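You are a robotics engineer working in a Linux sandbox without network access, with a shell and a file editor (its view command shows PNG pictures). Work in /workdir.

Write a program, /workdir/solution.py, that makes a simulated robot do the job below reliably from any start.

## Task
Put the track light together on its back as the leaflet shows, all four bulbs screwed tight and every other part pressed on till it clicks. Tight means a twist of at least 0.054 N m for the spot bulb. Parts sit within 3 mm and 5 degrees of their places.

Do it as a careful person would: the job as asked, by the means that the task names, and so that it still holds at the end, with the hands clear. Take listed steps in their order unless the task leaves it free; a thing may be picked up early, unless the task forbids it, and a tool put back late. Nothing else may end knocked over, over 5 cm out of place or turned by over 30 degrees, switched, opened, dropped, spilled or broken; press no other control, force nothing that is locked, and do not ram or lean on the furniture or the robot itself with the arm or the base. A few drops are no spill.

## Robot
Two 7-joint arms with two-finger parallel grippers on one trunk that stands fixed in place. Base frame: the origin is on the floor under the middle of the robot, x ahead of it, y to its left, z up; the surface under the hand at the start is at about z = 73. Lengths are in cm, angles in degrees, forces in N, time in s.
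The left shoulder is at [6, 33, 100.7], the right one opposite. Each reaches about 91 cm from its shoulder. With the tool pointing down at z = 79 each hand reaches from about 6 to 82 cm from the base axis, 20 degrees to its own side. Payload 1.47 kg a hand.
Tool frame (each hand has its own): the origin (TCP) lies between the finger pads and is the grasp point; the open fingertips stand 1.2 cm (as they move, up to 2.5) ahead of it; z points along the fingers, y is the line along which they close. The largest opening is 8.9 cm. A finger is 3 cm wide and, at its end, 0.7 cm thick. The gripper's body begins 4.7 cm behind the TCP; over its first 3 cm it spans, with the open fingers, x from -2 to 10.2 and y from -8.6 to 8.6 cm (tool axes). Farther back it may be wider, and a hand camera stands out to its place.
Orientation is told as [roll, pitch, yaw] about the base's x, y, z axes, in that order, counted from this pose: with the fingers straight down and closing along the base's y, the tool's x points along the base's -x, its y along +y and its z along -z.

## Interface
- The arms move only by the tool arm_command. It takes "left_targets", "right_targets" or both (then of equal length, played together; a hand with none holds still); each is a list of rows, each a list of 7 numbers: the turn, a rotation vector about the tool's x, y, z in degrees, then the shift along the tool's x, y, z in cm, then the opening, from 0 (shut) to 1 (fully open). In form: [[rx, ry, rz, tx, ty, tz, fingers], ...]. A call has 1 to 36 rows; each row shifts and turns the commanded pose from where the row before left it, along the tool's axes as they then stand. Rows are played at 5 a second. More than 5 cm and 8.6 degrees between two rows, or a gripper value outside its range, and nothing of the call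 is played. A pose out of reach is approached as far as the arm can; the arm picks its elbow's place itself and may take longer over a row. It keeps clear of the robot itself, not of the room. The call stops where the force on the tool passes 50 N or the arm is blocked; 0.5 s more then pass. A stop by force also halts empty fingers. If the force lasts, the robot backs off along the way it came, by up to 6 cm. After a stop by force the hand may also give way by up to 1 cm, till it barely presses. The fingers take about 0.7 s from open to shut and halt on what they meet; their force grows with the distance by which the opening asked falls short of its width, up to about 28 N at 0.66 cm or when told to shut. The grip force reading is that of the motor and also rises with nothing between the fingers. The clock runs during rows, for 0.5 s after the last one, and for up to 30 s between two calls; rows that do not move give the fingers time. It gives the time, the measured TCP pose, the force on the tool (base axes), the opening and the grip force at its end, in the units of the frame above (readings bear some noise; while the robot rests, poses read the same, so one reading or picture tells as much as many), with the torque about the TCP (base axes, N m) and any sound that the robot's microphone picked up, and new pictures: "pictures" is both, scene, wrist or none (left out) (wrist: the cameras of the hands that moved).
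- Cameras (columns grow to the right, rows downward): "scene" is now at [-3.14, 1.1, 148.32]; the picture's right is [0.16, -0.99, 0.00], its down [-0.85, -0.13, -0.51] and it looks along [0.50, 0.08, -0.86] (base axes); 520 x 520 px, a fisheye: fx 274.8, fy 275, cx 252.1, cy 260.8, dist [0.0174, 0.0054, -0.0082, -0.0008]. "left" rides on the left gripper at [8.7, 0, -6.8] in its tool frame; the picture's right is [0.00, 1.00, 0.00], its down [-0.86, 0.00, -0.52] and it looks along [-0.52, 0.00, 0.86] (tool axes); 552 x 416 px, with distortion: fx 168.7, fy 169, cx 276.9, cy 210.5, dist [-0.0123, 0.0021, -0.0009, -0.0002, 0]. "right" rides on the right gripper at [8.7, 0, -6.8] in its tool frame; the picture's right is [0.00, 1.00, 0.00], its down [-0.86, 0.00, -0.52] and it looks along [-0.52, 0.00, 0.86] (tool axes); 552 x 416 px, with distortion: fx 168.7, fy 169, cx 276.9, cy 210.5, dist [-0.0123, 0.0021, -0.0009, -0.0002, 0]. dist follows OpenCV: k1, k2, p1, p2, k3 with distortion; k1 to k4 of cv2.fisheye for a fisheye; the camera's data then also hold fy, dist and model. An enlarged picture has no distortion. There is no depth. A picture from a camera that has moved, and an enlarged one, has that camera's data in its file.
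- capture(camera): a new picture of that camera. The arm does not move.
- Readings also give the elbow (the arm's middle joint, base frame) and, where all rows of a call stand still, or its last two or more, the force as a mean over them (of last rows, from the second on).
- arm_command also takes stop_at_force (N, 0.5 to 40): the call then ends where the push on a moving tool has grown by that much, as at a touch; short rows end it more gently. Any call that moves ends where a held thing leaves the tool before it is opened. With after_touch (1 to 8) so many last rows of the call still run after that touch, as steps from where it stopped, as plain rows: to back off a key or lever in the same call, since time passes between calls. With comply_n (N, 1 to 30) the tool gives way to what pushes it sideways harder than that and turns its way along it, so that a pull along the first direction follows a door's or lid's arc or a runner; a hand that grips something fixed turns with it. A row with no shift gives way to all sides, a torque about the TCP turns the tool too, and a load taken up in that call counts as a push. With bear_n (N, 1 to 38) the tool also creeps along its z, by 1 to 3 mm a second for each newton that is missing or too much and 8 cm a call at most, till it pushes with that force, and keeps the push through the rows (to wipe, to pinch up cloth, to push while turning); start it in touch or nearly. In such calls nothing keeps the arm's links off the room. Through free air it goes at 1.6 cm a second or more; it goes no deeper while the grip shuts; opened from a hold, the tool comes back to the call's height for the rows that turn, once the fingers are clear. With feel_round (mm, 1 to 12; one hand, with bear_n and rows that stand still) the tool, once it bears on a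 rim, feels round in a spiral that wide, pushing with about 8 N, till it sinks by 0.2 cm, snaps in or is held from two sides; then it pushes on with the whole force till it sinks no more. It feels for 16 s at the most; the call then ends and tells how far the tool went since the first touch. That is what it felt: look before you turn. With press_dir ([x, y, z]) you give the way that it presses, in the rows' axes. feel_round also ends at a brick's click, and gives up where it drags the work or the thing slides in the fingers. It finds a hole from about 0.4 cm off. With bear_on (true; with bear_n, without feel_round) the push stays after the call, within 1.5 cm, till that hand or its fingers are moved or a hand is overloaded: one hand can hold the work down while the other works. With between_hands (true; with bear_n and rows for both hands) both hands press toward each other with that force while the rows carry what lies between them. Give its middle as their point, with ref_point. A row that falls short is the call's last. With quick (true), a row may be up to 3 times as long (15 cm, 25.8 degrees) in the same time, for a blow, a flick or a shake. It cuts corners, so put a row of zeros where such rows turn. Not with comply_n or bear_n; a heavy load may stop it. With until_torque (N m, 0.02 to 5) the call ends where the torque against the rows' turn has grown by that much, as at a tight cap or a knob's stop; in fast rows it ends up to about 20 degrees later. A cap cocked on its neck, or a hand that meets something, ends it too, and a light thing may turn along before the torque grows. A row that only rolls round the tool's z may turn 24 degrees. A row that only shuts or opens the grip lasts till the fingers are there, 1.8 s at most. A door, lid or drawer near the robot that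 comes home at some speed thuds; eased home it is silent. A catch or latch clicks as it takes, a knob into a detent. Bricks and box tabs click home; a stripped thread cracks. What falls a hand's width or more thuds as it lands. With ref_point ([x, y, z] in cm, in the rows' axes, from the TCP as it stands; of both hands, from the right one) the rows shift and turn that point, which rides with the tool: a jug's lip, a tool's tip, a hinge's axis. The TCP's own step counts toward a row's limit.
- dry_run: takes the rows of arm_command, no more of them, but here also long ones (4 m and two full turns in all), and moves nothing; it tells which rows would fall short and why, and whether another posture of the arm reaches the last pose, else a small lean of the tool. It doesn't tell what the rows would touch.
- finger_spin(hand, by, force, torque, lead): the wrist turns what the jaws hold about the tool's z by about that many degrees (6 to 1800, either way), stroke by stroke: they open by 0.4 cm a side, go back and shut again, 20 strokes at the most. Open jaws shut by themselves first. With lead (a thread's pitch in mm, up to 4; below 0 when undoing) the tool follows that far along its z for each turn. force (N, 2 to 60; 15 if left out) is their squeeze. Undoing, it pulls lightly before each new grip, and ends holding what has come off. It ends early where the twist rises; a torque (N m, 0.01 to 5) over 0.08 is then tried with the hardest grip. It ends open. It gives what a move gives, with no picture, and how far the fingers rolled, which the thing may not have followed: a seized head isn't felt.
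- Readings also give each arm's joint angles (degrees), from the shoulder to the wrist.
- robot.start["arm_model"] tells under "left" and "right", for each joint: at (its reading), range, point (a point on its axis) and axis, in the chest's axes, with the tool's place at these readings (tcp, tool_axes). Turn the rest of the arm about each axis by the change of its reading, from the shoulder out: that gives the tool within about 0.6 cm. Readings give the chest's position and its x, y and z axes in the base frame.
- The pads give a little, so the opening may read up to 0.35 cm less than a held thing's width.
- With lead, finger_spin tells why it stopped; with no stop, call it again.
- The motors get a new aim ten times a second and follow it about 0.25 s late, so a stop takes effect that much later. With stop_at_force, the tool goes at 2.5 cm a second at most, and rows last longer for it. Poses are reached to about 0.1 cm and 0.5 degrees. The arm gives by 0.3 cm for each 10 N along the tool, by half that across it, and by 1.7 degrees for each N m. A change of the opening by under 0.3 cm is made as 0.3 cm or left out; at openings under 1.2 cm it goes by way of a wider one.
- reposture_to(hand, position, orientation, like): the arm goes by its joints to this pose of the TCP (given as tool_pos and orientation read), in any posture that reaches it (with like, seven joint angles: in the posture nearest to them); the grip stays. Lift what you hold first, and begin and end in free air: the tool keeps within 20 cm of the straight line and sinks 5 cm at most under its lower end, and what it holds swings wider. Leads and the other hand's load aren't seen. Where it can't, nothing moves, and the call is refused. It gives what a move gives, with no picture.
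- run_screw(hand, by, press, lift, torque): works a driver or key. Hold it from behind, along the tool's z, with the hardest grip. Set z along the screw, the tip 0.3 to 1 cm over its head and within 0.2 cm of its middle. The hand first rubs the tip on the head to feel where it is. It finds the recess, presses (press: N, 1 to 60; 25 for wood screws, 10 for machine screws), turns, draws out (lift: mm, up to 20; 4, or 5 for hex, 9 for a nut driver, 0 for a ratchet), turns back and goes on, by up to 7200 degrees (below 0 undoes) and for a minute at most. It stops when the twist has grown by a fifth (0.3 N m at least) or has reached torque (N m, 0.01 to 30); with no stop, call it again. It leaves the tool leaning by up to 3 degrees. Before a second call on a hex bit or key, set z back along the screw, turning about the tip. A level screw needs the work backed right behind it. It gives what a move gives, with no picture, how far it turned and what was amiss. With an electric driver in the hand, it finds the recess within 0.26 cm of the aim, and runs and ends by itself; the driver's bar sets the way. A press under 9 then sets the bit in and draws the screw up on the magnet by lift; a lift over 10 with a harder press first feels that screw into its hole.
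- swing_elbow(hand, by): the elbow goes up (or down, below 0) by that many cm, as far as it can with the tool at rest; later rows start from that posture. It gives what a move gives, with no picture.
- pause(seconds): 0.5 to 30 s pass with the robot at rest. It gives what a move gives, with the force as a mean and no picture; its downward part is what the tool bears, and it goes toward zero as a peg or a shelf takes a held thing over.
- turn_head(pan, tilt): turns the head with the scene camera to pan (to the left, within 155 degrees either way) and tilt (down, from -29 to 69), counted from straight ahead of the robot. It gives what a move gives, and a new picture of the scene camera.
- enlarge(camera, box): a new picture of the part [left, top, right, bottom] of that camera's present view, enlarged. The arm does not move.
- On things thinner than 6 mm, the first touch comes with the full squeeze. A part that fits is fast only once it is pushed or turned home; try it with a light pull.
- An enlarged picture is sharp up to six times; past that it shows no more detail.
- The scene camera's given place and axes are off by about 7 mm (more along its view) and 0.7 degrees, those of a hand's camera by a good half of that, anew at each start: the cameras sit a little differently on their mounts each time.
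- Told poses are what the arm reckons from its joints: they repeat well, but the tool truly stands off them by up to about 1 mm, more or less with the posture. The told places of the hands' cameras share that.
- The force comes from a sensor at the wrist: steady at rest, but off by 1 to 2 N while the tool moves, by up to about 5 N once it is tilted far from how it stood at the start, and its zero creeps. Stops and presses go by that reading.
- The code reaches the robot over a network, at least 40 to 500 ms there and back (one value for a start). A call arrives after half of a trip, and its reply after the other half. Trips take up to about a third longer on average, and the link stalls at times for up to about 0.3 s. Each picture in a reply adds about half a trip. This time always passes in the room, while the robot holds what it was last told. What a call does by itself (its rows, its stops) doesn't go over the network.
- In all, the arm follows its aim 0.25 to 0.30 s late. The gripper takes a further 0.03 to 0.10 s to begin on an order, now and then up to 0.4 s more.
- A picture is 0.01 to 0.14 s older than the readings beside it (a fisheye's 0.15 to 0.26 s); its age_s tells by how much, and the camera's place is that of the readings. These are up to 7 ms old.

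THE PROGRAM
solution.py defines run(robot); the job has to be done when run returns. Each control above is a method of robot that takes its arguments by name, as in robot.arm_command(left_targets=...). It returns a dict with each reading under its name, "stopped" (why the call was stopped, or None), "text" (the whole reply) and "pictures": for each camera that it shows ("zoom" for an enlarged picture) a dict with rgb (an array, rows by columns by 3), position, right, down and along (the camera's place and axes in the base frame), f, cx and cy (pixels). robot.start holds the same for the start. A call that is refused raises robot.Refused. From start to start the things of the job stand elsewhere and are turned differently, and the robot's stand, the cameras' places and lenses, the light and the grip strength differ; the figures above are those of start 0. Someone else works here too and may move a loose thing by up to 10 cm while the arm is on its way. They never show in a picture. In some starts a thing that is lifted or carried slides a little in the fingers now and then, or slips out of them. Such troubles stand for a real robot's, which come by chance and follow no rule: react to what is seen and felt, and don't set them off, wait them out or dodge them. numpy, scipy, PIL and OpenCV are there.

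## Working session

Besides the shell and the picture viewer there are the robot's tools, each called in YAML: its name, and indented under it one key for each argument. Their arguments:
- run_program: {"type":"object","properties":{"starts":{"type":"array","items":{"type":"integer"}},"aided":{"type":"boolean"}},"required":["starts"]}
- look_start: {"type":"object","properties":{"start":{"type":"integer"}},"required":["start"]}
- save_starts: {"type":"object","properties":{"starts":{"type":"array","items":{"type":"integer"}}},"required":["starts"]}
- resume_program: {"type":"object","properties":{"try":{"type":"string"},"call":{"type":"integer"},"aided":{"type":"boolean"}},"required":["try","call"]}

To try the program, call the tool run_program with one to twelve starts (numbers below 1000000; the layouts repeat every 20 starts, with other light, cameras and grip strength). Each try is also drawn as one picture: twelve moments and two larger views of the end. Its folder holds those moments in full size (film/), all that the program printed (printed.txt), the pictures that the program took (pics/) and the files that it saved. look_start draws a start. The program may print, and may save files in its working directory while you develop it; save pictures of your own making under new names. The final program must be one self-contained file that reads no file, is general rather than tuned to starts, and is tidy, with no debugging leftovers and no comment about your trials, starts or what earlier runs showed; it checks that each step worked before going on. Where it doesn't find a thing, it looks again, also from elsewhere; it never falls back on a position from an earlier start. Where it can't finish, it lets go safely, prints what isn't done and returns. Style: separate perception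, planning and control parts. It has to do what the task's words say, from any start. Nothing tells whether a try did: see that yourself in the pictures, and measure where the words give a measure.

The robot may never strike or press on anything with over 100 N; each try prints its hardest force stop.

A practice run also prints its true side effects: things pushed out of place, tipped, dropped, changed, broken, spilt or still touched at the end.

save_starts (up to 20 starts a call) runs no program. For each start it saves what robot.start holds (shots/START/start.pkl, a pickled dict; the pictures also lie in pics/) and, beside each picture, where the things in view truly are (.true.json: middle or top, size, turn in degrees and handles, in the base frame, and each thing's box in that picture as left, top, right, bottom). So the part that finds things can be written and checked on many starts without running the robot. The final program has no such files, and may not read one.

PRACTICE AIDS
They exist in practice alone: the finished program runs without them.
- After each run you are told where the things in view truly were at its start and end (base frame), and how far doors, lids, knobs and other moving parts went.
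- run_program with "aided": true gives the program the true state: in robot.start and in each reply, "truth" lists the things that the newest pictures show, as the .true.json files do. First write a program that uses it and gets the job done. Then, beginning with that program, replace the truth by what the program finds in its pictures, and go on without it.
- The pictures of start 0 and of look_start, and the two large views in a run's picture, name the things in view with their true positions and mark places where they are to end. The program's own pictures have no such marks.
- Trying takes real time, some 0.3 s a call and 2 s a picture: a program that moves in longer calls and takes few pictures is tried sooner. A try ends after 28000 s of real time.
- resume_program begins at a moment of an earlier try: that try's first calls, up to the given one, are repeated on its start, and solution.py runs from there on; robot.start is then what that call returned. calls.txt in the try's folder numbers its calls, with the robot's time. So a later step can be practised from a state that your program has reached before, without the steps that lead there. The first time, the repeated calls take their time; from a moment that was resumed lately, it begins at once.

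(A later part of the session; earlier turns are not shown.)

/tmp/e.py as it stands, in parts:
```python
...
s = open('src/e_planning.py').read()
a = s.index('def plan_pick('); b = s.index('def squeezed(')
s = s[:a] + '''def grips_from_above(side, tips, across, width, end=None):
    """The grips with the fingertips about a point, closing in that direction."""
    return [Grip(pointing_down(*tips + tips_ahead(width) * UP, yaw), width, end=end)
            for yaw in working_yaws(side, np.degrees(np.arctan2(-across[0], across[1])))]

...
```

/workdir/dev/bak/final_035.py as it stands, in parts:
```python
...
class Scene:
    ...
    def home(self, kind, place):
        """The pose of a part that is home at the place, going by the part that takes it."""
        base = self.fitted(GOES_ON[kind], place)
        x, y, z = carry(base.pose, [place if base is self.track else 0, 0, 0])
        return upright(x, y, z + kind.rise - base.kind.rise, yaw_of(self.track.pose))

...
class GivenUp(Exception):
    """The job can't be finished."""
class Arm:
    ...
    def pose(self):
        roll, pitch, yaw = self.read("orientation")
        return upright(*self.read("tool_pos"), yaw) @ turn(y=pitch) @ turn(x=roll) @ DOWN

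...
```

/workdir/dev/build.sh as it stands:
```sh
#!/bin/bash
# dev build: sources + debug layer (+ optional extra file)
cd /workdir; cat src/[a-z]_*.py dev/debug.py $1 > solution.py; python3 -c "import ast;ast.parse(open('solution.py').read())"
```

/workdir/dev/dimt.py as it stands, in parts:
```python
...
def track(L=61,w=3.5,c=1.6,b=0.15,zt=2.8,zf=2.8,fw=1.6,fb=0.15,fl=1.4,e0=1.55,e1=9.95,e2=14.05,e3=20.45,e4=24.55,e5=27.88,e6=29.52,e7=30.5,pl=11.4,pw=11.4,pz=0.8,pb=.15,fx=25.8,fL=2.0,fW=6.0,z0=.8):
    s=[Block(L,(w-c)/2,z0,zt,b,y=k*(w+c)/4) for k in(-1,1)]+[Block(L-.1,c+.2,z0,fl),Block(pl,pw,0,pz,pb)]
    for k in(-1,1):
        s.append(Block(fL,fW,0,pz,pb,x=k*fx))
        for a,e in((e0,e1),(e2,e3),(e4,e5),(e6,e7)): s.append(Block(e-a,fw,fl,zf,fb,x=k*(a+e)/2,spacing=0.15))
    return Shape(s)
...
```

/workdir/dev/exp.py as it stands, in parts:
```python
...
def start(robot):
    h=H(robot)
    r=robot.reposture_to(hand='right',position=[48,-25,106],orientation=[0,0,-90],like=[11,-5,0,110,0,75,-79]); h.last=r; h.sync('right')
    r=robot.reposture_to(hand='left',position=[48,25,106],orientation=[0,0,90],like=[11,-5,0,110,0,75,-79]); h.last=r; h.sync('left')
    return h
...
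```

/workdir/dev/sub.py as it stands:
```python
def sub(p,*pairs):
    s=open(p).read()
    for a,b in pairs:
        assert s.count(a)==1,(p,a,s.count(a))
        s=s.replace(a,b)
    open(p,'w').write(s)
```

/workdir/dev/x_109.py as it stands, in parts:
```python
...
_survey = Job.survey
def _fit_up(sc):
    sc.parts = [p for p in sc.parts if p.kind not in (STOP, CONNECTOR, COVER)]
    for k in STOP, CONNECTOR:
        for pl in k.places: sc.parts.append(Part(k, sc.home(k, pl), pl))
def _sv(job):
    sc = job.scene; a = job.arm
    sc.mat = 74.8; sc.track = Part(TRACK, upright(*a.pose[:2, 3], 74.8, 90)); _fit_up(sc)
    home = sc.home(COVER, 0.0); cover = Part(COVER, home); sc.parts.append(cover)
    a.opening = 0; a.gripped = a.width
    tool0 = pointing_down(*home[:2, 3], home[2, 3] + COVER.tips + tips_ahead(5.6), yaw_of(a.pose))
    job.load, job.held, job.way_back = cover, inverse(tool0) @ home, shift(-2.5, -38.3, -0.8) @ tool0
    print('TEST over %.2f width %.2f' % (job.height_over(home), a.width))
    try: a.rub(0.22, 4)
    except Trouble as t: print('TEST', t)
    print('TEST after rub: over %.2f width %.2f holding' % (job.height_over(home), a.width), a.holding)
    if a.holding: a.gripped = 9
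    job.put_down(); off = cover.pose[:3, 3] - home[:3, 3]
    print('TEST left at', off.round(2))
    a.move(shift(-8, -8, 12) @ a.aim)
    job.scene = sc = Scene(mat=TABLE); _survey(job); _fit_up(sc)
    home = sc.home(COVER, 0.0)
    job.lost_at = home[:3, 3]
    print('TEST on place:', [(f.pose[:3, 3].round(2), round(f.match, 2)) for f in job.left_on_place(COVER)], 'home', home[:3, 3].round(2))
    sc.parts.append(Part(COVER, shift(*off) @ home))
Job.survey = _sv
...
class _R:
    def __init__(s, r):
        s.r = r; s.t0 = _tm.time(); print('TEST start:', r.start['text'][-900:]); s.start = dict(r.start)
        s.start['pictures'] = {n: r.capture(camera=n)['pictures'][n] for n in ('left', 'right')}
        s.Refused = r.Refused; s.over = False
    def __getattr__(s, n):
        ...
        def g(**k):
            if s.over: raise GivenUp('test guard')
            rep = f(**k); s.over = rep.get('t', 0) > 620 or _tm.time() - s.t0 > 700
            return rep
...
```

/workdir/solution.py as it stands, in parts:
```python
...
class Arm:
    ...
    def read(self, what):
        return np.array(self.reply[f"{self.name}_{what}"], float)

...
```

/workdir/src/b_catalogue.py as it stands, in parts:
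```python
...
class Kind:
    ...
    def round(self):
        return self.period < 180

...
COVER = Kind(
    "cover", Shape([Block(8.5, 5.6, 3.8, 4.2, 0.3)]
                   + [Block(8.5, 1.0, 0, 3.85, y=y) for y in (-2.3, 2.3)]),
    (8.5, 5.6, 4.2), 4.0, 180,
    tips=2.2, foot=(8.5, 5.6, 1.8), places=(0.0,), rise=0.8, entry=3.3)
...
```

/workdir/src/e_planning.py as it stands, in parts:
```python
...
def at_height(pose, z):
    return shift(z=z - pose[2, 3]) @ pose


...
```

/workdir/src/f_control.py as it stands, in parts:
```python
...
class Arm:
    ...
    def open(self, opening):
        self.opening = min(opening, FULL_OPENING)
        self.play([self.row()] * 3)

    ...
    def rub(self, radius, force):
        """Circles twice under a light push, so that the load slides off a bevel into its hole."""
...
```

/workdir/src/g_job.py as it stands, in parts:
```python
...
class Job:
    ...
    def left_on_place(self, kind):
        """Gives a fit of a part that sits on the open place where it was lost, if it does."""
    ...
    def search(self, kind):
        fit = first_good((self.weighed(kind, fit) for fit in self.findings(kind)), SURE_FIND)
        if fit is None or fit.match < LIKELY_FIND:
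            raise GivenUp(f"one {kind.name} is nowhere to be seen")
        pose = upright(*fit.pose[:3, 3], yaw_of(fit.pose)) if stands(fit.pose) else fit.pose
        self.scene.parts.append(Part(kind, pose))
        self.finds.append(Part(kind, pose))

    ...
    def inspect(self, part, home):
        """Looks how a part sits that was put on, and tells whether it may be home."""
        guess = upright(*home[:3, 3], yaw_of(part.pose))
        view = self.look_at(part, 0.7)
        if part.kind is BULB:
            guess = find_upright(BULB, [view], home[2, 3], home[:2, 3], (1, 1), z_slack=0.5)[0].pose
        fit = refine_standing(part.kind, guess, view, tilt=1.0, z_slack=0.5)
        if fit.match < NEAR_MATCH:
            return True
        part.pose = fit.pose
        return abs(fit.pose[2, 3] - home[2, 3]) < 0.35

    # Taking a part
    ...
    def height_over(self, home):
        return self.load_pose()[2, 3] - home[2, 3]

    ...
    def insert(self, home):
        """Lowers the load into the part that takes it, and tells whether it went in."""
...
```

```bash
cd /workdir && d=runs/036_start109; grep -n "snap\|heard" $d/log.txt | cut -c1-260; echo; awk '$1>=376 && $1<=512' $d/log.txt | sed 's/ q (.*)//; s/{.bear_n.*\]}//' | cut -c1-200; ls $d/pics | grep png | tr '\n' ' '
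```

```text
118: 426.1 #84    . r arm_ 10 {'bear_n': 25.0, 'comply_n': 3, 'press_dir': [0.012217000835247169, 0.008725884234066615, 0.999887295566318]} (65.97 1.60 79.70) (-0.20 -0.20 -89.90) F (-0.40 -1.30 21.50) T (-0.11 0.16 -0.03) w 5.59 q (34 57 -8 57 8 65 -63) heard

 382.9 #61    . r arm_ 12  (69.91 -2.67 88.05) (0.00 -0.10 -90.00) F (-0.20 -0.30 0.30) T (0.05 -0.01 0.00) w 1.59
 382.9 #62    refine_standing cover -> <66.02 1.59 75.66 y90.5 t-0.0,0.0> m=0.69 chg [0.14 -0.07 -0.70]
 382.9 #62    refine_standing cover -> <65.99 1.56 78.95 y90.4 t0.0,-0.0> m=0.44 chg [0.11 -0.10 -0.41]
 382.9 #62 PRINT TEST on place: (([66.02 1.59 75.66] 0.69)) home [65.88 1.66 76.06]
 382.9 #62 ===== install cover<65.82 1.78 76.56 y90.0 t0.0,0.0> 0.00
 386.8 #63    . r arm_ 5  (65.85 1.74 86.80) (-0.10 0.00 -90.00) F (0.10 -0.50 0.40) T (0.08 0.02 0.00) w 7.22
 389.2 #64    . r arm_ 5 {'stop_at_force': 10} (65.81 1.76 83.74) (-0.10 -0.10 -90.00) F (0.40 0.00 0.60) T (0.02 0.09 0.01) w 7.22
 389.2 #65    find_upright cover -> (<66.22 2.53 76.50 y90.5 t-0.0,-0.0> m=0.36)
 389.2 #65    refine_standing cover -> <66.23 1.89 76.53 y90.5 t0.0,-0.0> m=0.44 chg [0.41 0.11 -0.03]
 389.2 #65    refine_standing cover -> <66.22 1.87 76.49 y90.5 t0.0,-0.0> m=0.44 chg [0.00 -0.66 -0.00]
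 389.2 #65    find_again cover -> <66.22 1.87 76.49 y90.5 t0.0,-0.0> m=0.44
 389.2 #65 PRINT cover: it isn't where it was
 389.2 #65 >>> search cover
 395.0 #66    . r arm_ 7  (69.85 -2.66 88.17) (0.20 0.00 -90.10) F (0.40 -0.20 0.40) T (0.05 0.08 0.00) w 7.22
 395.0 #67    refine_standing cover -> <66.03 1.61 75.67 y90.6 t-0.0,0.0> m=0.67 chg [0.14 -0.05 -0.69]
 395.0 #67    refine_standing cover -> <65.99 1.59 79.03 y90.3 t0.0,-0.0> m=0.46 chg [0.10 -0.07 -0.33]
 395.0 #67 ===== install cover<66.03 1.61 75.67 y90.6 t0.0,0.0> 0.00
 398.4 #68    . r arm_ 5  (66.03 1.60 86.87) (0.10 0.00 -89.40) F (0.20 -0.20 0.20) T (0.04 0.04 0.00) w 7.22
 401.1 #69    . r arm_ 6 {'stop_at_force': 10} (66.00 1.64 82.80) (0.10 0.00 -89.40) F (0.20 -0.30 0.50) T (0.06 0.05 0.01) w 7.22
 401.1 #70    find_upright cover -> (<66.04 1.55 75.65 y90.5 t-0.0,-0.0> m=0.72)
 401.1 #70    refine_standing cover -> <66.04 1.55 75.65 y90.5 t-0.0,-0.0> m=0.84 chg [0.01 -0.07 -0.02]
 401.1 #70    refine_standing cover -> <66.04 1.55 75.65 y90.5 t-0.0,-0.0> m=0.84 chg [0.00 -0.00 -0.00]
 401.1 #70    find_again cover -> <66.04 1.55 75.65 y90.5 t-0.0,-0.0> m=0.84
 403.3 #71    . r arm_ 1  (66.05 1.52 82.80) (-0.40 -0.20 -89.40) F (0.50 -0.50 0.50) T (0.09 0.08 0.00) w 7.22
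 405.4 #72    . r arm_ 7 {'stop_at_force': 10} (66.07 1.54 79.99) (-0.40 -0.10 -89.40) F (0.10 -0.60 0.80) T (0.10 0.02 0.01) w 7.22
 405.4 #73    refine_standing cover -> <66.02 1.56 75.67 y90.5 t-0.0,-0.0> m=0.78 chg [-0.02 0.01 0.03]
 405.4 #73 < straddle cover<66.02 1.56 75.67 y90.5 t-0.0,-0.0> grip<66.04 1.55 80.01 y-89.5 t0.0,0.0> 5.60/7.20 -> True
 408.7 #74    . r arm_ 8  (66.02 1.55 80.00) (-0.50 -0.20 -89.40) F (-0.30 -0.30 0.70) T (0.05 0.00 0.01) w 5.59
 411.1 #75    . r arm_ 8  (65.82 -1.91 88.60) (0.10 0.10 -89.90) F (-0.10 0.00 -0.20) T (0.02 -0.01 0.01) w 5.59
 411.1 #76    refine_held cover -> <65.93 -1.88 84.30 y89.9 t-0.4,-0.6> m=0.73 chg [0.05 0.00 0.02]
 411.1 #77    refine_standing power connector -> <66.03 1.70 76.58 y90.4 t0.0,-0.0> m=0.49 chg [0.14 0.04 -0.08]
 414.1 #78    . r arm_ 3  (66.02 1.73 88.63) (-0.10 -0.50 -90.00) F (0.00 -0.10 0.10) T (0.02 0.00 0.01) w 5.59
 416.7 #79    . r arm_ 5 {'stop_at_force': 10} (66.03 1.69 84.87) (-0.10 -0.50 -90.00) F (0.20 -0.10 -0.20) T (0.03 0.04 0.01) w 5.59
 418.1 #80    . r arm_ 3 {'stop_at_force': 10} (66.00 1.67 84.38) (-0.50 -0.60 -90.00) F (0.30 -0.10 0.00) T (0.03 0.06 0.01) w 5.59
 419.4 #81    . r arm_ 3 {'stop_at_force': 10} (66.01 1.78 83.92) (-0.50 -0.60 -90.00) F (0.40 -0.30 -0.30) T (0.06 0.07 0.01) w 5.59
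 421.4 #82    . r arm_ 6 {'stop_at_force': 6} (66.01 1.75 81.68) (-0.50 -0.60 -90.00) F (0.00 0.00 -0.20) T (0.02 0.02 0.01) w 5.59
 423.4 #83    . r arm_ 9 {'stop_at_force': 5} (66.02 1.69 81.04) (-0.50 -0.70 -89.90) F (-0.60 -0.90 0.80) T (-0.01 -0.03 0.02) w 5.59: the force on the tool changed by as much as was asked; the comma
 426.1 #84    . r arm_ 10  (65.97 1.60 79.70) (-0.20 -0.20 -89.90) F (-0.40 -1.30 21.50) T (-0.11 0.16 -0.03) w 5.59 heard: snap
 426.1 #84 < insert <66.03 1.70 75.98 y90.0 t0.0,0.0> -> True [-0.03 -0.09 -0.59] True
 428.5 #85    . r arm_ 3  (65.97 1.60 79.71) (-0.20 -0.20 -89.90) F (0.10 -0.30 0.60) T (0.05 0.02 0.01) w 7.22
 430.2 #86    . r arm_ 5  (65.50 1.35 81.48) (-1.10 -0.50 -89.90) F (0.10 0.10 0.40) T (0.01 0.03 0.01) w 7.22
 430.2 #87    refine_standing cover -> <66.02 1.55 75.57 y90.0 t-0.0,-0.3> m=0.85 chg [-0.01 -0.15 -0.41]
 430.2 #87 < inspect cover<66.02 1.55 75.57 y90.0 t-0.0,-0.3> <66.03 1.70 75.98 y90.0 t0.0,0.0> -> False [-0.01 -0.15 -0.41]
 432.5 #88    . r arm_ 2  (66.04 1.53 83.60) (0.00 -0.10 -89.90) F (-0.10 -0.30 0.50) T (0.07 0.00 0.01) w 1.44
 433.9 #89    . r arm_ 3 {'stop_at_force': 10} (66.04 1.53 83.73) (0.10 -0.10 -89.90) F (0.00 -0.40 0.60) T (0.08 0.01 0.01) w 1.44
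 435.2 #90    . r arm_ 3 {'stop_at_force': 10} (66.08 1.54 83.14) (0.00 -0.10 -89.90) F (0.00 -0.10 0.60) T (0.03 0.01 0.01) w 1.44
 436.6 #91    . r arm_ 3 {'stop_at_force': 10} (65.95 1.62 82.64) (0.10 -0.10 -89.90) F (0.00 -0.40 0.20) T (0.08 0.02 0.00) w 1.44
 438.2 #92    . r arm_ 7 {'stop_at_force': 6} (65.96 1.61 82.36) (0.00 -0.10 -89.90) F (-0.30 -0.80 1.30) T (0.11 0.02 0.01) w 1.44: the force on the tool changed by as much as was asked; the commande
 441.0 #93    . r arm_ 10  (66.14 1.66 82.34) (-0.20 0.00 -89.80) F (-1.90 -1.80 25.30) T (0.05 0.23 0.01) w 1.44
 442.5 #94    . r arm_ 4  (65.57 1.30 82.86) (-1.30 -0.40 -89.80) F (0.50 0.20 0.00) T (0.00 0.08 0.00) w 1.41
 444.4 #95    . r arm_ 3  (65.52 1.30 83.59) (-0.10 -0.40 -89.90) F (0.40 0.20 0.40) T (-0.02 0.08 -0.01) w 7.18
 444.4 #96    refine_standing cover -> <66.02 1.57 75.55 y90.0 t-0.0,-0.2> m=0.84 chg [-0.01 -0.14 -0.43]
 444.4 #96 < inspect cover<66.02 1.57 75.55 y90.0 t-0.0,-0.2> <66.03 1.70 75.98 y90.0 t0.0,0.0> -> False [-0.01 -0.14 -0.43]
 446.6 #97    . r arm_ 2  (66.07 1.51 83.68) (0.20 0.30 -89.90) F (0.40 -0.40 0.90) T (0.07 0.07 0.01) w 1.37
 447.9 #98    . r arm_ 3 {'stop_at_force': 10} (66.04 1.63 83.59) (-0.10 -0.30 -89.90) F (-0.10 -0.60 0.40) T (0.10 0.01 0.02) w 1.37
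 449.2 #99    . r arm_ 3 {'stop_at_force': 10} (66.02 1.57 83.18) (-0.10 -0.40 -89.90) F (-0.20 -0.20 0.70) T (0.04 -0.03 0.01) w 1.37
 450.6 #100    . r arm_ 3 {'stop_at_force': 10} (66.00 1.57 82.58) (-0.10 -0.30 -89.90) F (0.20 -0.20 0.40) T (0.05 0.04 0.01) w 1.37
 452.1 #101    . r arm_ 7 {'stop_at_force': 6} (66.04 1.55 82.36) (-0.10 -0.30 -89.80) F (-0.10 -0.30 1.30) T (0.05 0.03 0.01) w 1.37: the force on the tool changed by as much as was asked; the comman
 454.9 #102    . r arm_ 10  (65.91 1.55 82.32) (0.10 0.00 -89.70) F (-2.30 -0.70 28.80) T (-0.02 0.21 -0.02) w 1.44
 456.4 #103    . r arm_ 4  (65.59 1.23 82.49) (-1.50 -0.90 -90.20) F (0.10 -0.40 0.60) T (0.08 0.03 0.01) w 1.37
 457.8 #104    . r arm_ 3  (65.54 1.20 83.61) (-0.10 0.30 -90.20) F (-0.30 -0.60 0.40) T (0.10 -0.03 0.01) w 7.18
 457.8 #105    refine_standing cover -> <65.99 1.54 75.55 y90.0 t0.0,-0.2> m=0.86 chg [-0.03 -0.16 -0.43]
 457.8 #105 < inspect cover<65.99 1.54 75.55 y90.0 t0.0,-0.2> <66.03 1.70 75.98 y90.0 t0.0,0.0> -> False [-0.03 -0.16 -0.43]
 459.9 #106    . r arm_ 2  (66.02 1.62 83.58) (0.10 -0.20 -90.20) F (-0.20 -0.20 0.60) T (0.04 -0.03 0.00) w 1.41
 461.3 #107    . r arm_ 3 {'stop_at_force': 10} (65.91 1.48 83.69) (0.10 -0.20 -90.20) F (0.20 -0.30 0.20) T (0.06 0.04 0.01) w 1.41
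 462.6 #108    . r arm_ 3 {'stop_at_force': 10} (66.05 1.53 83.18) (0.10 -0.20 -90.20) F (0.20 -0.20 0.30) T (0.04 0.04 0.00) w 1.41
 464.0 #109    . r arm_ 3 {'stop_at_force': 10} (66.01 1.58 82.59) (0.10 -0.20 -90.20) F (0.30 -0.40 0.70) T (0.08 0.07 0.01) w 1.41
 465.6 #110    . r arm_ 7 {'stop_at_force': 6} (66.00 1.56 82.36) (0.10 -0.20 -90.20) F (-0.40 -1.00 1.40) T (0.13 0.05 0.02) w 1.41: the force on the tool changed by as much as was asked; the command
 468.3 #111    . r arm_ 10  (66.00 1.57 82.34) (0.00 0.00 -90.10) F (-4.00 -2.30 34.20) T (-0.02 0.12 -0.01) w 1.26
 470.4 #112    . r arm_ 4  (65.43 1.29 82.40) (-1.30 -0.60 -90.00) F (0.80 0.00 3.80) T (0.18 -0.06 0.00) w 1.41
 471.8 #113    . r arm_ 3  (65.42 1.18 83.30) (-0.20 -0.20 -90.00) F (-0.10 -0.10 0.40) T (0.04 0.01 0.00) w 7.25
 471.8 #114    refine_standing cover -> <66.02 1.56 75.55 y90.0 t0.0,-0.2> m=0.84 chg [-0.01 -0.14 -0.42]
 471.8 #114 < inspect cover<66.02 1.56 75.55 y90.0 t0.0,-0.2> <66.03 1.70 75.98 y90.0 t0.0,0.0> -> False [-0.01 -0.14 -0.42]
 471.8 #114 < press_home <66.03 1.70 75.98 y90.0 t0.0,0.0> -> False
 473.8 #115    . r arm_ 3 {'stop_at_force': 10} (65.99 1.56 82.76) (-0.20 -0.20 -90.00) F (-0.30 -0.20 0.90) T (0.04 -0.03 0.01) w 7.25
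 473.8 #116    find_upright cover -> (<66.00 1.54 75.54 y90.0 t-0.0,-0.0> m=0.70)
 473.8 #116    refine_standing cover -> <66.00 1.55 75.54 y90.0 t0.0,-0.2> m=0.85 chg [-0.01 -0.01 -0.01]
 473.8 #116    refine_standing cover -> <66.00 1.54 75.54 y90.0 t-0.0,-0.0> m=0.82 chg [0.00 -0.00 -0.00]
 473.8 #116    find_again cover -> <66.00 1.55 75.54 y90.0 t0.0,-0.2> m=0.85
 475.7 #117    . r arm_ 1  (65.98 1.57 82.81) (0.30 0.00 -90.00) F (-0.20 -0.60 0.60) T (0.11 -0.01 0.01) w 7.25
 477.9 #118    . r arm_ 7 {'stop_at_force': 10} (66.00 1.54 79.84) (0.20 0.00 -90.00) F (0.10 -0.20 0.80) T (0.05 0.03 0.01) w 7.25
 477.9 #119    refine_standing cover -> <66.00 1.55 75.56 y90.0 t0.0,-0.2> m=0.82 chg [0.00 -0.00 0.02]
 477.9 #119 < straddle cover<66.00 1.55 75.56 y90.0 t0.0,-0.2> grip<66.00 1.55 79.90 y-90.0 t0.0,0.0> 5.60/7.20 -> True
 480.9 #120    . r arm_ 8  (65.98 1.54 79.88) (0.20 0.00 -90.00) F (0.00 -0.40 0.50) T (0.06 0.04 0.01) w 5.59
 483.4 #121    . r arm_ 8  (66.04 -1.78 88.55) (-0.10 -0.20 -90.00) F (0.30 -0.50 -7.40) T (0.09 0.05 0.00) w 5.59
 483.4 #122    refine_held cover -> <66.06 -1.79 84.26 y90.1 t0.2,-0.1> m=0.70 chg [0.03 0.01 0.00]
 483.4 #123    refine_standing power connector -> <66.12 1.36 76.67 y90.1 t-0.0,-0.0> m=0.39 chg [0.10 -0.34 0.10]
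 483.4 #123 PRINT cover: the power connector isn't seen where it should be
 483.4 #123 >>> put_down
 486.5 #124    . r arm_ 5  (66.01 1.54 88.74) (0.20 0.00 -90.00) F (0.10 -0.10 -7.10) T (0.02 0.01 0.00) w 5.59
 490.6 #125    . r arm_ 7 {'stop_at_force': 10} (66.00 1.50 81.30) (0.20 0.00 -90.00) F (-0.20 -0.50 -7.30) T (0.07 -0.01 0.00) w 5.59
 493.4 #126    . r arm_ 11 {'stop_at_force': 4} (66.00 1.52 79.89) (0.20 0.00 -90.00) F (-0.10 -0.20 -4.90) T (0.04 0.03 0.02) w 5.59: the force on the tool changed by as much as was asked; the comman
 495.0 #127    . r arm_ 3  (66.00 1.52 79.90) (0.20 0.00 -90.00) F (0.00 -0.50 0.50) T (0.09 0.01 0.00) w 7.22
 496.7 #128    . r arm_ 5  (66.04 1.53 83.56) (-0.10 0.00 -90.00) F (-0.20 -0.10 0.40) T (0.03 -0.02 0.00) w 7.22
 499.7 #129    . r arm_ 11  (56.92 -18.01 101.91) (-0.10 0.00 -90.00) F (-0.10 -0.30 1.00) T (0.07 0.00 0.01) w 7.22
 502.1 #131    . r arm_ 7  (57.00 -36.01 102.04) (-0.10 0.00 -90.00) F (-0.10 0.00 0.80) T (0.01 0.01 0.00) w 7.22
 504.6 #133    . r arm_ 7  (42.97 -30.03 105.01) (0.40 0.10 -90.10) F (0.30 -0.40 0.30) T (0.08 0.06 0.00) w 7.22
 506.9 #134    . l arm_ 8  (57.00 18.03 102.01) (0.00 0.00 89.70) F (1.00 0.80 -0.70) T (-0.12 0.18 -0.01) w 8.88
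 509.4 #136    . l arm_ 7  (56.86 36.01 102.01) (0.00 -0.10 90.20) F (0.90 -0.10 -1.30) T (0.02 0.14 0.00) w 8.88
 509.4 #137    find_upright track -> (<66.07 1.61 74.82 y89.9 t0.0,0.0> m=0.65)
 509.4 #137 ===== install cover<66.04 1.53 76.48 y90.0 t0.0,0.0> 0.00
165_left.png 166_right.png 176_zoom.png 179_zoom.png 181_zoom.png 183_zoom.png 185_zoom.png 188_zoom.png 190_zoom.png 192_zoom.png 194_zoom.png 196_zoom.png 201_zoom.png 203_zoom.png 205_zoom.png 207_zoom.png 210_zoom.png 212_zoom.png 214_zoom.png 216_zoom.png 218_zoom.png 221_zoom.png 224_zoom.png 226_zoom.png 230_zoom.png 232_zoom.png 235_zoom.png 238_zoom.png 240_zoom.png 243_zoom.png 247_zoom.png 250_zoom.png 251_zoom.png 262_zoom.png 271_zoom.png 281_zoom.png 290_zoom.png 293_zoom.png 296_zoom.png 299_zoom.png 300_zoom.png 308_zoom.png 310_zoom.png 313_zoom.png 315_zoom.png 319_zoom.png 322_zoom.png 325_zoom.png 326_zoom.png 334_zoom.png 336_zoom.png 339_zoom.png 341_zoom.png 345_zoom.png 348_zoom.png 351_zoom.png 352_zoom.png 359_zoom.png 362_zoom.png 
```

```bash
cd /workdir; grep "< survey\|< sight\|find_upright track" runs/036_start109/log.txt | cut -c1-200; echo; echo "surveys in whole dev tries (mat, track z):"; grep -h "< survey" runs/030_*/log.txt runs/034_*/log.txt runs/022_*/log.txt | awk '{print $7, $10}' | tr '\n' ';'; echo; python3 - <<'E'
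import glob,re
import numpy as np
z=[]
for f in glob.glob('runs/0[23][0-9]_*/log.txt'):
    if '036_' in f: continue
    for l in open(f):
        if '< inspect' in l:
            m=re.search(r'-> (\w+) \[(\S+) (\S+) (\S+)\]',l)
            if m: z.append((float(m[4]),m[1],f.split('/')[1]))
z.sort(); print(len(z), z[:6], z[-6:])
E
```

```text
 309.9 #28 < sight [45.59 -22.73 82.07] -> [45.54 -22.89 81.94] [-0.07 0.09 0.24] [0.17 0.03 -0.11]
 348.1 #50 < sight [45.01 25.85 81.98] -> [45.51 26.15 81.94] [-0.20 0.08 0.71] [-0.21 -0.35 0.09]
 362.0 #60    find_upright track -> (<65.88 1.66 75.26 y90.0 t0.0,-0.0> m=0.49)
 362.0 #60 < survey -> None 74.84 track<65.88 1.66 75.26 y90.0 t0.0,-0.0> 16
 509.4 #137    find_upright track -> (<66.07 1.61 74.82 y89.9 t0.0,0.0> m=0.65)
 569.1 #161    find_upright track -> (<65.97 1.64 74.89 y89.5 t0.0,-0.0> m=0.63)

surveys in whole dev tries (mat, track z):
74.79 74.62;74.80 74.86;74.80 74.73;74.80 74.64;74.80 74.72;74.77 74.54;74.81 74.72;74.83 74.93;74.82 74.80;74.75 74.57;74.71 74.59;74.80 74.77;74.79 74.69;74.81 74.74;74.72 74.78;74.79 74.74;74.84 74.79;74.80 74.74;74.78 74.85;74.79 74.64;74.79 74.67;74.76 74.57;74.81 74.71;74.78 74.59;74.82 74.68;74.83 74.71;74.76 74.71;74.83 74.91;74.78 74.58;74.76 74.66;74.78 74.66;74.80 74.71;
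929 [(-0.14, 'True', '026_start3'), (-0.14, 'True', '030_start67'), (-0.13, 'True', '026_start2'), (-0.12, 'True', '022_start52'), (-0.12, 'True', '030_start60'), (-0.11, 'True', '022_start41')] [(0.15, 'True', '026_start2'), (0.15, 'True', '026_start3'), (0.15, 'True', '026_start31'), (0.15, 'True', '030_start71'), (0.16, 'True', '030_start68'), (0.27, 'True', '034_start89')]
```

```bash
cd /workdir && python3 - <<'E'
import sys; sys.path.insert(0,'dev')
from sub import sub
sub('src/g_job.py', ("        return abs(fit.pose[2, 3] - home[2, 3]) < 0.35\n", "        return fit.pose[2, 3] - home[2, 3] < 0.35\n"))
E
cat > dev/x_guard.py <<'E'

# ---- dev: time guard
import time as _tm
_run2 = run
class _R:
    def __init__(s, r):
        s.r = r; s.t0 = _tm.time(); s.start = dict(r.start); s.Refused = r.Refused; s.over = False
        if not all(n in s.start.get('pictures', {}) for n in ('left', 'right')):
            s.start['pictures'] = {n: r.capture(camera=n)['pictures'][n] for n in ('left', 'right')}
    def __getattr__(s, n):
        f = getattr(s.r, n)
        def g(**k):
            if s.over: raise GivenUp('test guard')
            rep = f(**k); s.over = rep.get('t', 0) > 1500 or _tm.time() - s.t0 > 1750
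            return rep
        return g
def run(robot): _run2(_R(robot))
E
cat src/[a-z]_*.py > dev/bak/final_037.py; diff dev/bak/final_035.py dev/bak/final_037.py; dev/build.sh dev/x_guard.py && python3 -c "import solution"
```

```text
860a861,870
>     def homes_near(self, kind, pose, within):
>         """The homes of the open places that lie within that level distance of the pose."""
>         homes = [self.home(kind, place) for place in self.open_places(kind)]
>         return [home for home in homes if gap(home, pose) < within]
> 
>     def has_entered(self, kind, pose):
>         """Whether a part at the pose has come down on the part that takes it."""
>         return any(pose[2, 3] - home[2, 3] < kind.entry + 0.5
>                    for home in self.homes_near(kind, pose, 0.5))
> 
863,864c873,874
<         homes = [self.home(part.kind, place) for place in self.open_places(part.kind)]
<         z = max([self.mat] + [home[2, 3] + 0.5 for home in homes if gap(home, part.pose) < 0.5])
---
>         homes = self.homes_near(part.kind, part.pose, 0.5)
>         z = max([self.mat] + [home[2, 3] + 0.5 for home in homes])
1532a1543,1554
>     def left_on_place(self, kind):
>         """Gives a fit of a part that sits on the open place where it was lost, if it does."""
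>         for home in self.scene.homes_near(kind, shift(*self.lost_at), 2):
>             part = Part(kind, home)
>             self.use(side_for(part.middle, self.arm.side))
>             self.travel(stereo_poses(self.arm.side, part.middle, 10)[1], stay_up=True)
>             view = self.look_at(part, kind.entry)
>             fit = best_of(refine_standing(kind, shift(z=up) @ home, view, z_slack=0.5)
>                           for up in (0.3, kind.entry))
>             if fit.match > NEAR_MATCH:
>                 yield fit
> 
1534a1557
>         yield from self.left_on_place(kind)
1611c1634
<         return abs(fit.pose[2, 3] - home[2, 3]) < 0.35
---
>         return fit.pose[2, 3] - home[2, 3] < 0.35
1711c1734
<         """Frees the hand: what it still has is set down gently."""
---
>         """Frees the hand: what it has is set down gently, unless it slipped onto its place."""
1713c1736,1739
<         if arm.width > 0.5:
---
>         if not arm.holding:
>             arm.play([arm.row()] * 4)       # the fingers take a moment to shut on nothing
>         stays = not arm.holding and self.scene.has_entered(part.kind, self.load_pose())
>         if arm.width > 0.5 and not stays:
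```

resume_program:
  try: "035_start109"
  call: 0

```text
refused: call: 1 to 2701 in that try
```

```bash
cd /workdir && cp dev/bak/final_035.py solution.py; d=$(ls -d runs/037* | head -1); grep -n "PRINT\|>>>\|< tighten\|left the tool" $d/log.txt | cut -c1-60,150-260 | head -40; grep -c "heard: snap" $d/log.txt; grep "< tighten" $d/log.txt; grep "< inspect" $d/log.txt | sed 's/.*->//' | tr '\n' ' '
```

```text
ls: cannot access 'runs/037*': No such file or directory
grep: /log.txt: No such file or directory
grep: /log.txt: No such file or directory
grep: /log.txt: No such file or directory
grep: /log.txt: No such file or directory
```

```bash
cd /workdir && python3 - <<'E'
import sys; sys.path.insert(0,'dev')
from sub import sub
sub('dev/x_guard.py', ("            if s.over: raise", "            if n == 'reposture_to' and not s.__dict__.get('first'):\n                s.first = True; return s.r.start\n            if s.over: raise"))
E
dev/build.sh dev/x_guard.py && python3 -c "import solution"
```

```text
(no output)
```

resume_program:
  try: "035_start109"
  call: 1

```text
start 109: the program ran to its end; ended at 1183 s after 528 calls; force stops 0; side effects: tl shade2 is still touched; picture: runs/037_start109/film.png
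truly, at the start (base frame, cm): end stop middle [70.8, 39.2, 76.2], turned -90.0 degrees; track adapter middle [54.5, 25.7, 78.8], turned -90.0 degrees; track adapter middle [54.5, -13.3, 78.8], turned -90.0 degrees; track adapter middle [54.5, -22.3, 78.8], turned -90.0 degrees; end stop middle [70.8, -35.8, 76.2], turned -90.0 degrees; lamp holder middle [45.5, 16.9, 77.2], turned -90.0 degrees; lamp holder middle [45.5, -4.1, 77.2], turned -90.0 degrees; power connector middle [63.0, 39.2, 76.2], turned -90.0 degrees; lamp holder middle [45.5, -13.5, 77.2], turned -90.0 degrees; spot bulb middle [45.5, 35.2, 78.3], turned -90.0 degrees; connector cover middle [63.5, -36.6, 76.9], turned -90.0 degrees; spot bulb middle [45.5, -22.8, 78.3], turned -90.0 degrees; spot bulb middle [45.5, -31.8, 78.3], turned -90.0 degrees; lamp shade middle [54.5, 35.2, 77.7], turned -90.0 degrees; track adapter middle [54.5, 16.7, 78.8], turned -90.0 degrees; lamp shade middle [54.5, -3.8, 77.7], turned -90.0 degrees
truly, at the end (base frame, cm): end stop middle [65.9, 30.4, 77.6], turned -90.0 degrees; track adapter middle [65.9, 24.2, 80.2], turned -90.0 degrees; track adapter middle [66.0, -10.3, 80.2], turned -91.0 degrees; track adapter middle [66.0, -20.8, 80.2], turned -90.0 degrees; end stop middle [66.0, -27.0, 77.6], turned -90.0 degrees; lamp holder middle [65.9, 24.2, 85.2], turned -98.0 degrees; lamp holder middle [66.0, -10.3, 85.2], turned -106.0 degrees; power connector middle [65.9, 1.7, 77.6], turned -90.0 degrees; lamp holder middle [66.0, -20.8, 85.2], turned -95.0 degrees; spot bulb middle [65.9, 13.7, 88.4], turned -98.0 degrees; connector cover middle [65.9, 1.7, 77.7], turned -90.0 degrees; spot bulb middle [66.0, -20.8, 88.4], turned -95.0 degrees; spot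 bulb middle [66.0, -10.3, 88.4], turned -102.0 degrees; lamp shade middle [65.8, 24.2, 89.5], turned -89.0 degrees; track adapter middle [65.9, 13.7, 80.2], turned -90.0 degrees; lamp shade middle [66.0, -10.3, 89.5], turned -94.0 degrees
1183 Given up: test guard
1183  self.load is None else 3.5)
    ~~~~~~~~^^^^^^^^^^^^^^^^^^^^^^^^^^^^^^^^^^^^^^^^^^^^^^
  File "solution.py", line 1313, in move
    stopped = self.play(rows + [self.row()] * rest, **{"stop_at_force": 10} if guarded else {})
  File "solution.py", line 1296, in play
    stopped = self.call(self.robot.arm_command, **options,
                        **{f"{self.name}_targets": rows[first:first + self.MOST_ROWS]})
  File "solution.py", line 1249, in call
    self.reply = self.ask(control, **arguments)
                 ~~~~~~~~^^^^^^^^^^^^^^^^^^^^^^
  File "solution.py", line 1240, in ask
    reply = control(**arguments)
  File "solution.py", line 1928, in call
    rep = getattr(s.r, name)(**k); _S['n'] += 1; _S['t'] = rep.get('t', _S['t'])
  File "solution.py", line 2021, in g
    if s.over: raise GivenUp('test guard')
               ^^^^^^^^^^^^^^^^^^^^^^^^^^^
<run_path>.GivenUp: test guard

cpu 66 []
```

```bash
cd /workdir && cp dev/bak/final_035.py solution.py; d=$(ls -d runs/037* | head -1); grep "PRINT\|>>>" $d/log.txt | cut -c1-120 | head -30; grep "left the tool" $d/log.txt | cut -c1-30 | tr '\n' ';'; echo; grep -c "heard: snap" $d/log.txt; grep "< tighten" $d/log.txt; grep "< inspect" $d/log.txt | sed 's/.*->//' | tr '\n' ' '
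```

```text
1182.9 #527 PRINT Given up: test guard
1182.9 #527 PRINT  self.load is None else 3.5) |     ~~~~~~~~^^^^^^^^^^^^^^^^^^^^^^^^^^^^^^^^^^^^^^^^^^^^^^ |   File "so
1021.3 #436    . l arm_ 5  (65;1076.5 #466    . l arm_ 5  (65;1127.8 #497    . r arm_ 5  (65;1182.9 #527    . r arm_ 5  (66;
16
 644.0 #318 < tighten 4.60 0.08 -> 0.09
 746.9 #347 < tighten 4.60 0.08 -> 0.08
 854.3 #377 < tighten 4.60 0.08 -> 0.08
 965.2 #406 < tighten 4.60 0.08 -> 0.09
 True [-0.03 -0.08 -0.03]  True [0.02 0.04 -0.08]  True [-0.04 0.07 0.06]  True [-0.05 0.00 -0.05]  True [-0.02 -0.08 -0.03]  True [-0.04 -0.03 -0.08]  True [-0.02 0.03 -0.04]  True [-0.02 0.02 -0.09]  True [0.03 -0.04 -0.00]  True [0.02 -0.02 -0.04]  True [0.06 0.01 0.03]  True [0.06 -0.01 0.00]  True [-0.02 0.01 -0.08]  True [-0.04 -0.01 -0.08]  True [0.07 -0.02 -0.02]  True [0.13 -0.04 -0.02]  True [0.06 -0.00 0.09]  True [-0.09 0.03 0.03]  True [0.05 -0.01 0.09]  True [-0.02 0.02 -0.04]  True [0.04 0.02 0.11]  True [-0.00 0.03 0.02]  True [0.04 0.02 0.13] 
```

```bash
cd /workdir && python3 - <<'E'
import sys; sys.path.insert(0,'dev')
from sub import sub
sub('dev/x_109.py',
 ("a.opening = 0; a.gripped = a.width", "a.opening = 0; a.gripped = 5.59"),
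 ("""    try: a.rub(0.22, 4)
    except Trouble as t: print('TEST', t)
    print('TEST after rub: over %.2f width %.2f holding' % (job.height_over(home), a.width), a.holding)
    if a.holding: a.gripped = 9
""", ""),
 ("_survey(job); _fit_up(sc)", "_survey(job); sc.track.pose = at_height(sc.track.pose, sc.mat - 0.08); _fit_up(sc)"),
 ("""    print('TEST on place:', [(f.pose[:3, 3].round(2), round(f.match, 2)) for f in job.left_on_place(COVER)], 'home', home[:3, 3].round(2))
""", ""),
 ("print('TEST start:', r.start['text'][-900:]); ", ""),
 ("> 620 or _tm.time() - s.t0 > 700", "> 520 or _tm.time() - s.t0 > 480"))
E
dev/build.sh dev/x_109.py && python3 -c "import solution"
```

```text
(no output)
```

resume_program:
  try: "035_start109"
  call: 134

```text
start 109: the program ran to its end; ended at 424 s after 83 calls; force stops 0; side effects: none; picture: runs/038_start109/film.png
truly, at the start (base frame, cm): end stop middle [70.8, 39.2, 76.2], turned -90.0 degrees; track adapter middle [54.5, 25.7, 78.8], turned -90.0 degrees; track adapter middle [54.5, -13.3, 78.8], turned -90.0 degrees; track adapter middle [54.5, -22.3, 78.8], turned -90.0 degrees; end stop middle [70.8, -35.8, 76.2], turned -90.0 degrees; lamp holder middle [45.5, 16.9, 77.2], turned -90.0 degrees; lamp holder middle [45.5, -4.1, 77.2], turned -90.0 degrees; power connector middle [63.0, 39.2, 76.2], turned -90.0 degrees; lamp holder middle [45.5, -13.5, 77.2], turned -90.0 degrees; spot bulb middle [45.5, 35.2, 78.3], turned -90.0 degrees; connector cover middle [63.5, -36.6, 76.9], turned -90.0 degrees; spot bulb middle [45.5, -22.8, 78.3], turned -90.0 degrees; spot bulb middle [45.5, -31.8, 78.3], turned -90.0 degrees; lamp shade middle [54.5, 35.2, 77.7], turned -90.0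 degrees; track adapter middle [54.5, 16.7, 78.8], turned -90.0 degrees; lamp shade middle [54.5, -3.8, 77.7], turned -90.0 degrees
truly, at the end (base frame, cm): end stop middle [66.0, 30.4, 77.6], turned -90.0 degrees; track adapter middle [54.5, 25.7, 78.8], turned -90.0 degrees; track adapter middle [54.5, -13.3, 78.8], turned -90.0 degrees; track adapter middle [54.5, -22.3, 78.8], turned -90.0 degrees; end stop middle [66.0, -27.0, 77.6], turned -90.0 degrees; lamp holder middle [45.5, 16.9, 77.2], turned -90.0 degrees; lamp holder middle [45.5, -4.1, 77.2], turned -90.0 degrees; lamp holder middle [45.5, -13.5, 77.2], turned -90.0 degrees; spot bulb middle [45.5, 35.2, 78.3], turned -90.0 degrees; connector cover middle [66.0, 1.7, 77.7], turned -90.0 degrees; spot bulb middle [45.5, -22.8, 78.3], turned -90.0 degrees; spot bulb middle [45.5, -31.8, 78.3], turned -90.0 degrees; lamp shade middle [54.5, 35.2, 77.7], turned -90.0 degrees; track adapter middle [54.5, 16.7, 78.8], turned -90.0 degrees; lamp shade middle [54.5, -3.8, 77.7], turned -90.0 degrees; lamp shade middle [54.5, -31.8, 77.7], turned -90.0 degrees
0 TEST over 2.72 width 2.07
265 TEST left at [-0.03  0.13  0.5 ]
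424 The track light is put together.
cpu 39 []
```

```bash
cd /workdir && cp dev/bak/final_035.py solution.py; d=$(ls -d runs/038* | head -1); grep -v '   \. ' $d/log.txt | tail -18 | cut -c1-170; grep -c "heard: snap" $d/log.txt
```

```text
 358.6 #59    find_upright adapter -> (<54.50 -13.39 74.71 y89.9 t-0.0,-0.0> m=0.68 <54.53 -22.38 74.80 y89.9 t-0.0,0.0> m=0.64 <54.51 25.65 74.73 y89.9 t-0.0,-0.0> m=0.6
 358.6 #59    find_upright power connector -> (<54.48 -14.08 74.96 y89.8 t-0.0,0.0> m=0.49 <54.54 24.97 74.92 y89.5 t-0.0,0.0> m=0.41 <54.46 17.40 75.08 y89.3 t-0.0,-0.0>
 358.6 #59    find_upright end stop -> (<54.84 -12.32 74.85 y-179.1 t0.0,0.0> m=0.52 <54.46 17.41 74.66 y89.1 t0.0,0.0> m=0.48 <54.17 -21.27 75.02 y-0.7 t-0.0,-0.0> m=0.4
 358.6 #59 < survey -> None 74.83 track<65.84 1.61 75.31 y90.0 t0.0,-0.0> 16
 358.6 #59 ===== install cover<65.80 1.75 76.05 y90.0 t0.0,0.0> 0.00
 387.6 #62    find_upright cover -> (<66.07 1.89 75.93 y89.8 t-0.0,-0.0> m=0.41)
 387.6 #62    refine_standing cover -> <66.00 1.57 75.68 y89.8 t0.0,-0.0> m=0.80 chg [0.20 -0.18 -0.37]
 387.6 #62    refine_standing cover -> <66.00 1.56 75.68 y89.8 t-0.0,-0.0> m=0.81 chg [-0.07 -0.32 -0.25]
 387.6 #62    find_again cover -> <66.00 1.56 75.68 y89.8 t-0.0,-0.0> m=0.81
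 392.4 #65    refine_standing cover -> <65.99 1.55 75.68 y89.8 t-0.0,-0.0> m=0.81 chg [-0.01 -0.01 0.00]
 392.4 #65 < straddle cover<65.99 1.55 75.68 y89.8 t-0.0,-0.0> grip<66.00 1.56 80.04 y-90.2 t0.0,0.0> 5.60/7.20 -> True
 398.2 #68    refine_held cover -> <65.87 -1.91 84.27 y89.8 t0.3,-0.1> m=0.73 chg [0.01 0.01 -0.01]
 398.2 #69    refine_standing power connector -> <65.99 1.51 76.14 y90.1 t-0.0,-0.0> m=0.85 chg [0.16 -0.10 -0.01]
 413.4 #76 < insert <65.99 1.51 75.54 y90.0 t0.0,0.0> -> True [-0.01 0.03 -0.02] True
 417.5 #79    refine_standing cover -> <66.00 1.56 75.59 y90.0 t-0.0,-0.1> m=0.83 chg [0.00 0.04 0.04]
 417.5 #79 < inspect cover<66.00 1.56 75.59 y90.0 t-0.0,-0.1> <65.99 1.51 75.54 y90.0 t0.0,0.0> -> True [0.00 0.04 0.04]
 417.5 #79 < press_home <65.99 1.51 75.54 y90.0 t0.0,0.0> -> True
 423.6 #81 PRINT The track light is put together.
1
```

```bash
cd /workdir && cat src/[a-z]_*.py > solution.py && cmp solution.py dev/bak/final_037.py && python3 - <<'E'
import ast,re
s=open('solution.py').read(); t=ast.parse(s)
names={n.name for n in ast.walk(t) if isinstance(n,(ast.FunctionDef,ast.ClassDef))}
print('lines',s.count('\n'),'max len',max(map(len,s.splitlines())))
print('unused',[n for n in names if len(re.findall(r'\b'+n+r'\b',s))<2 and not n.startswith('__')])
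print('leftovers',re.findall(r'TEST|dev only|dev:|pickle|truth|_tm\b|guard\'',s))
print('same code as replayed:', open('runs/038_start109/solution.py').read().startswith(s), open('runs/037_start109/solution.py').read().startswith(s))
import solution; print(solution.run)
E
```

```text
lines 1907 max len 100
unused []
leftovers []
same code as replayed: True True
<function run at 0x7f5741e116c0>
```

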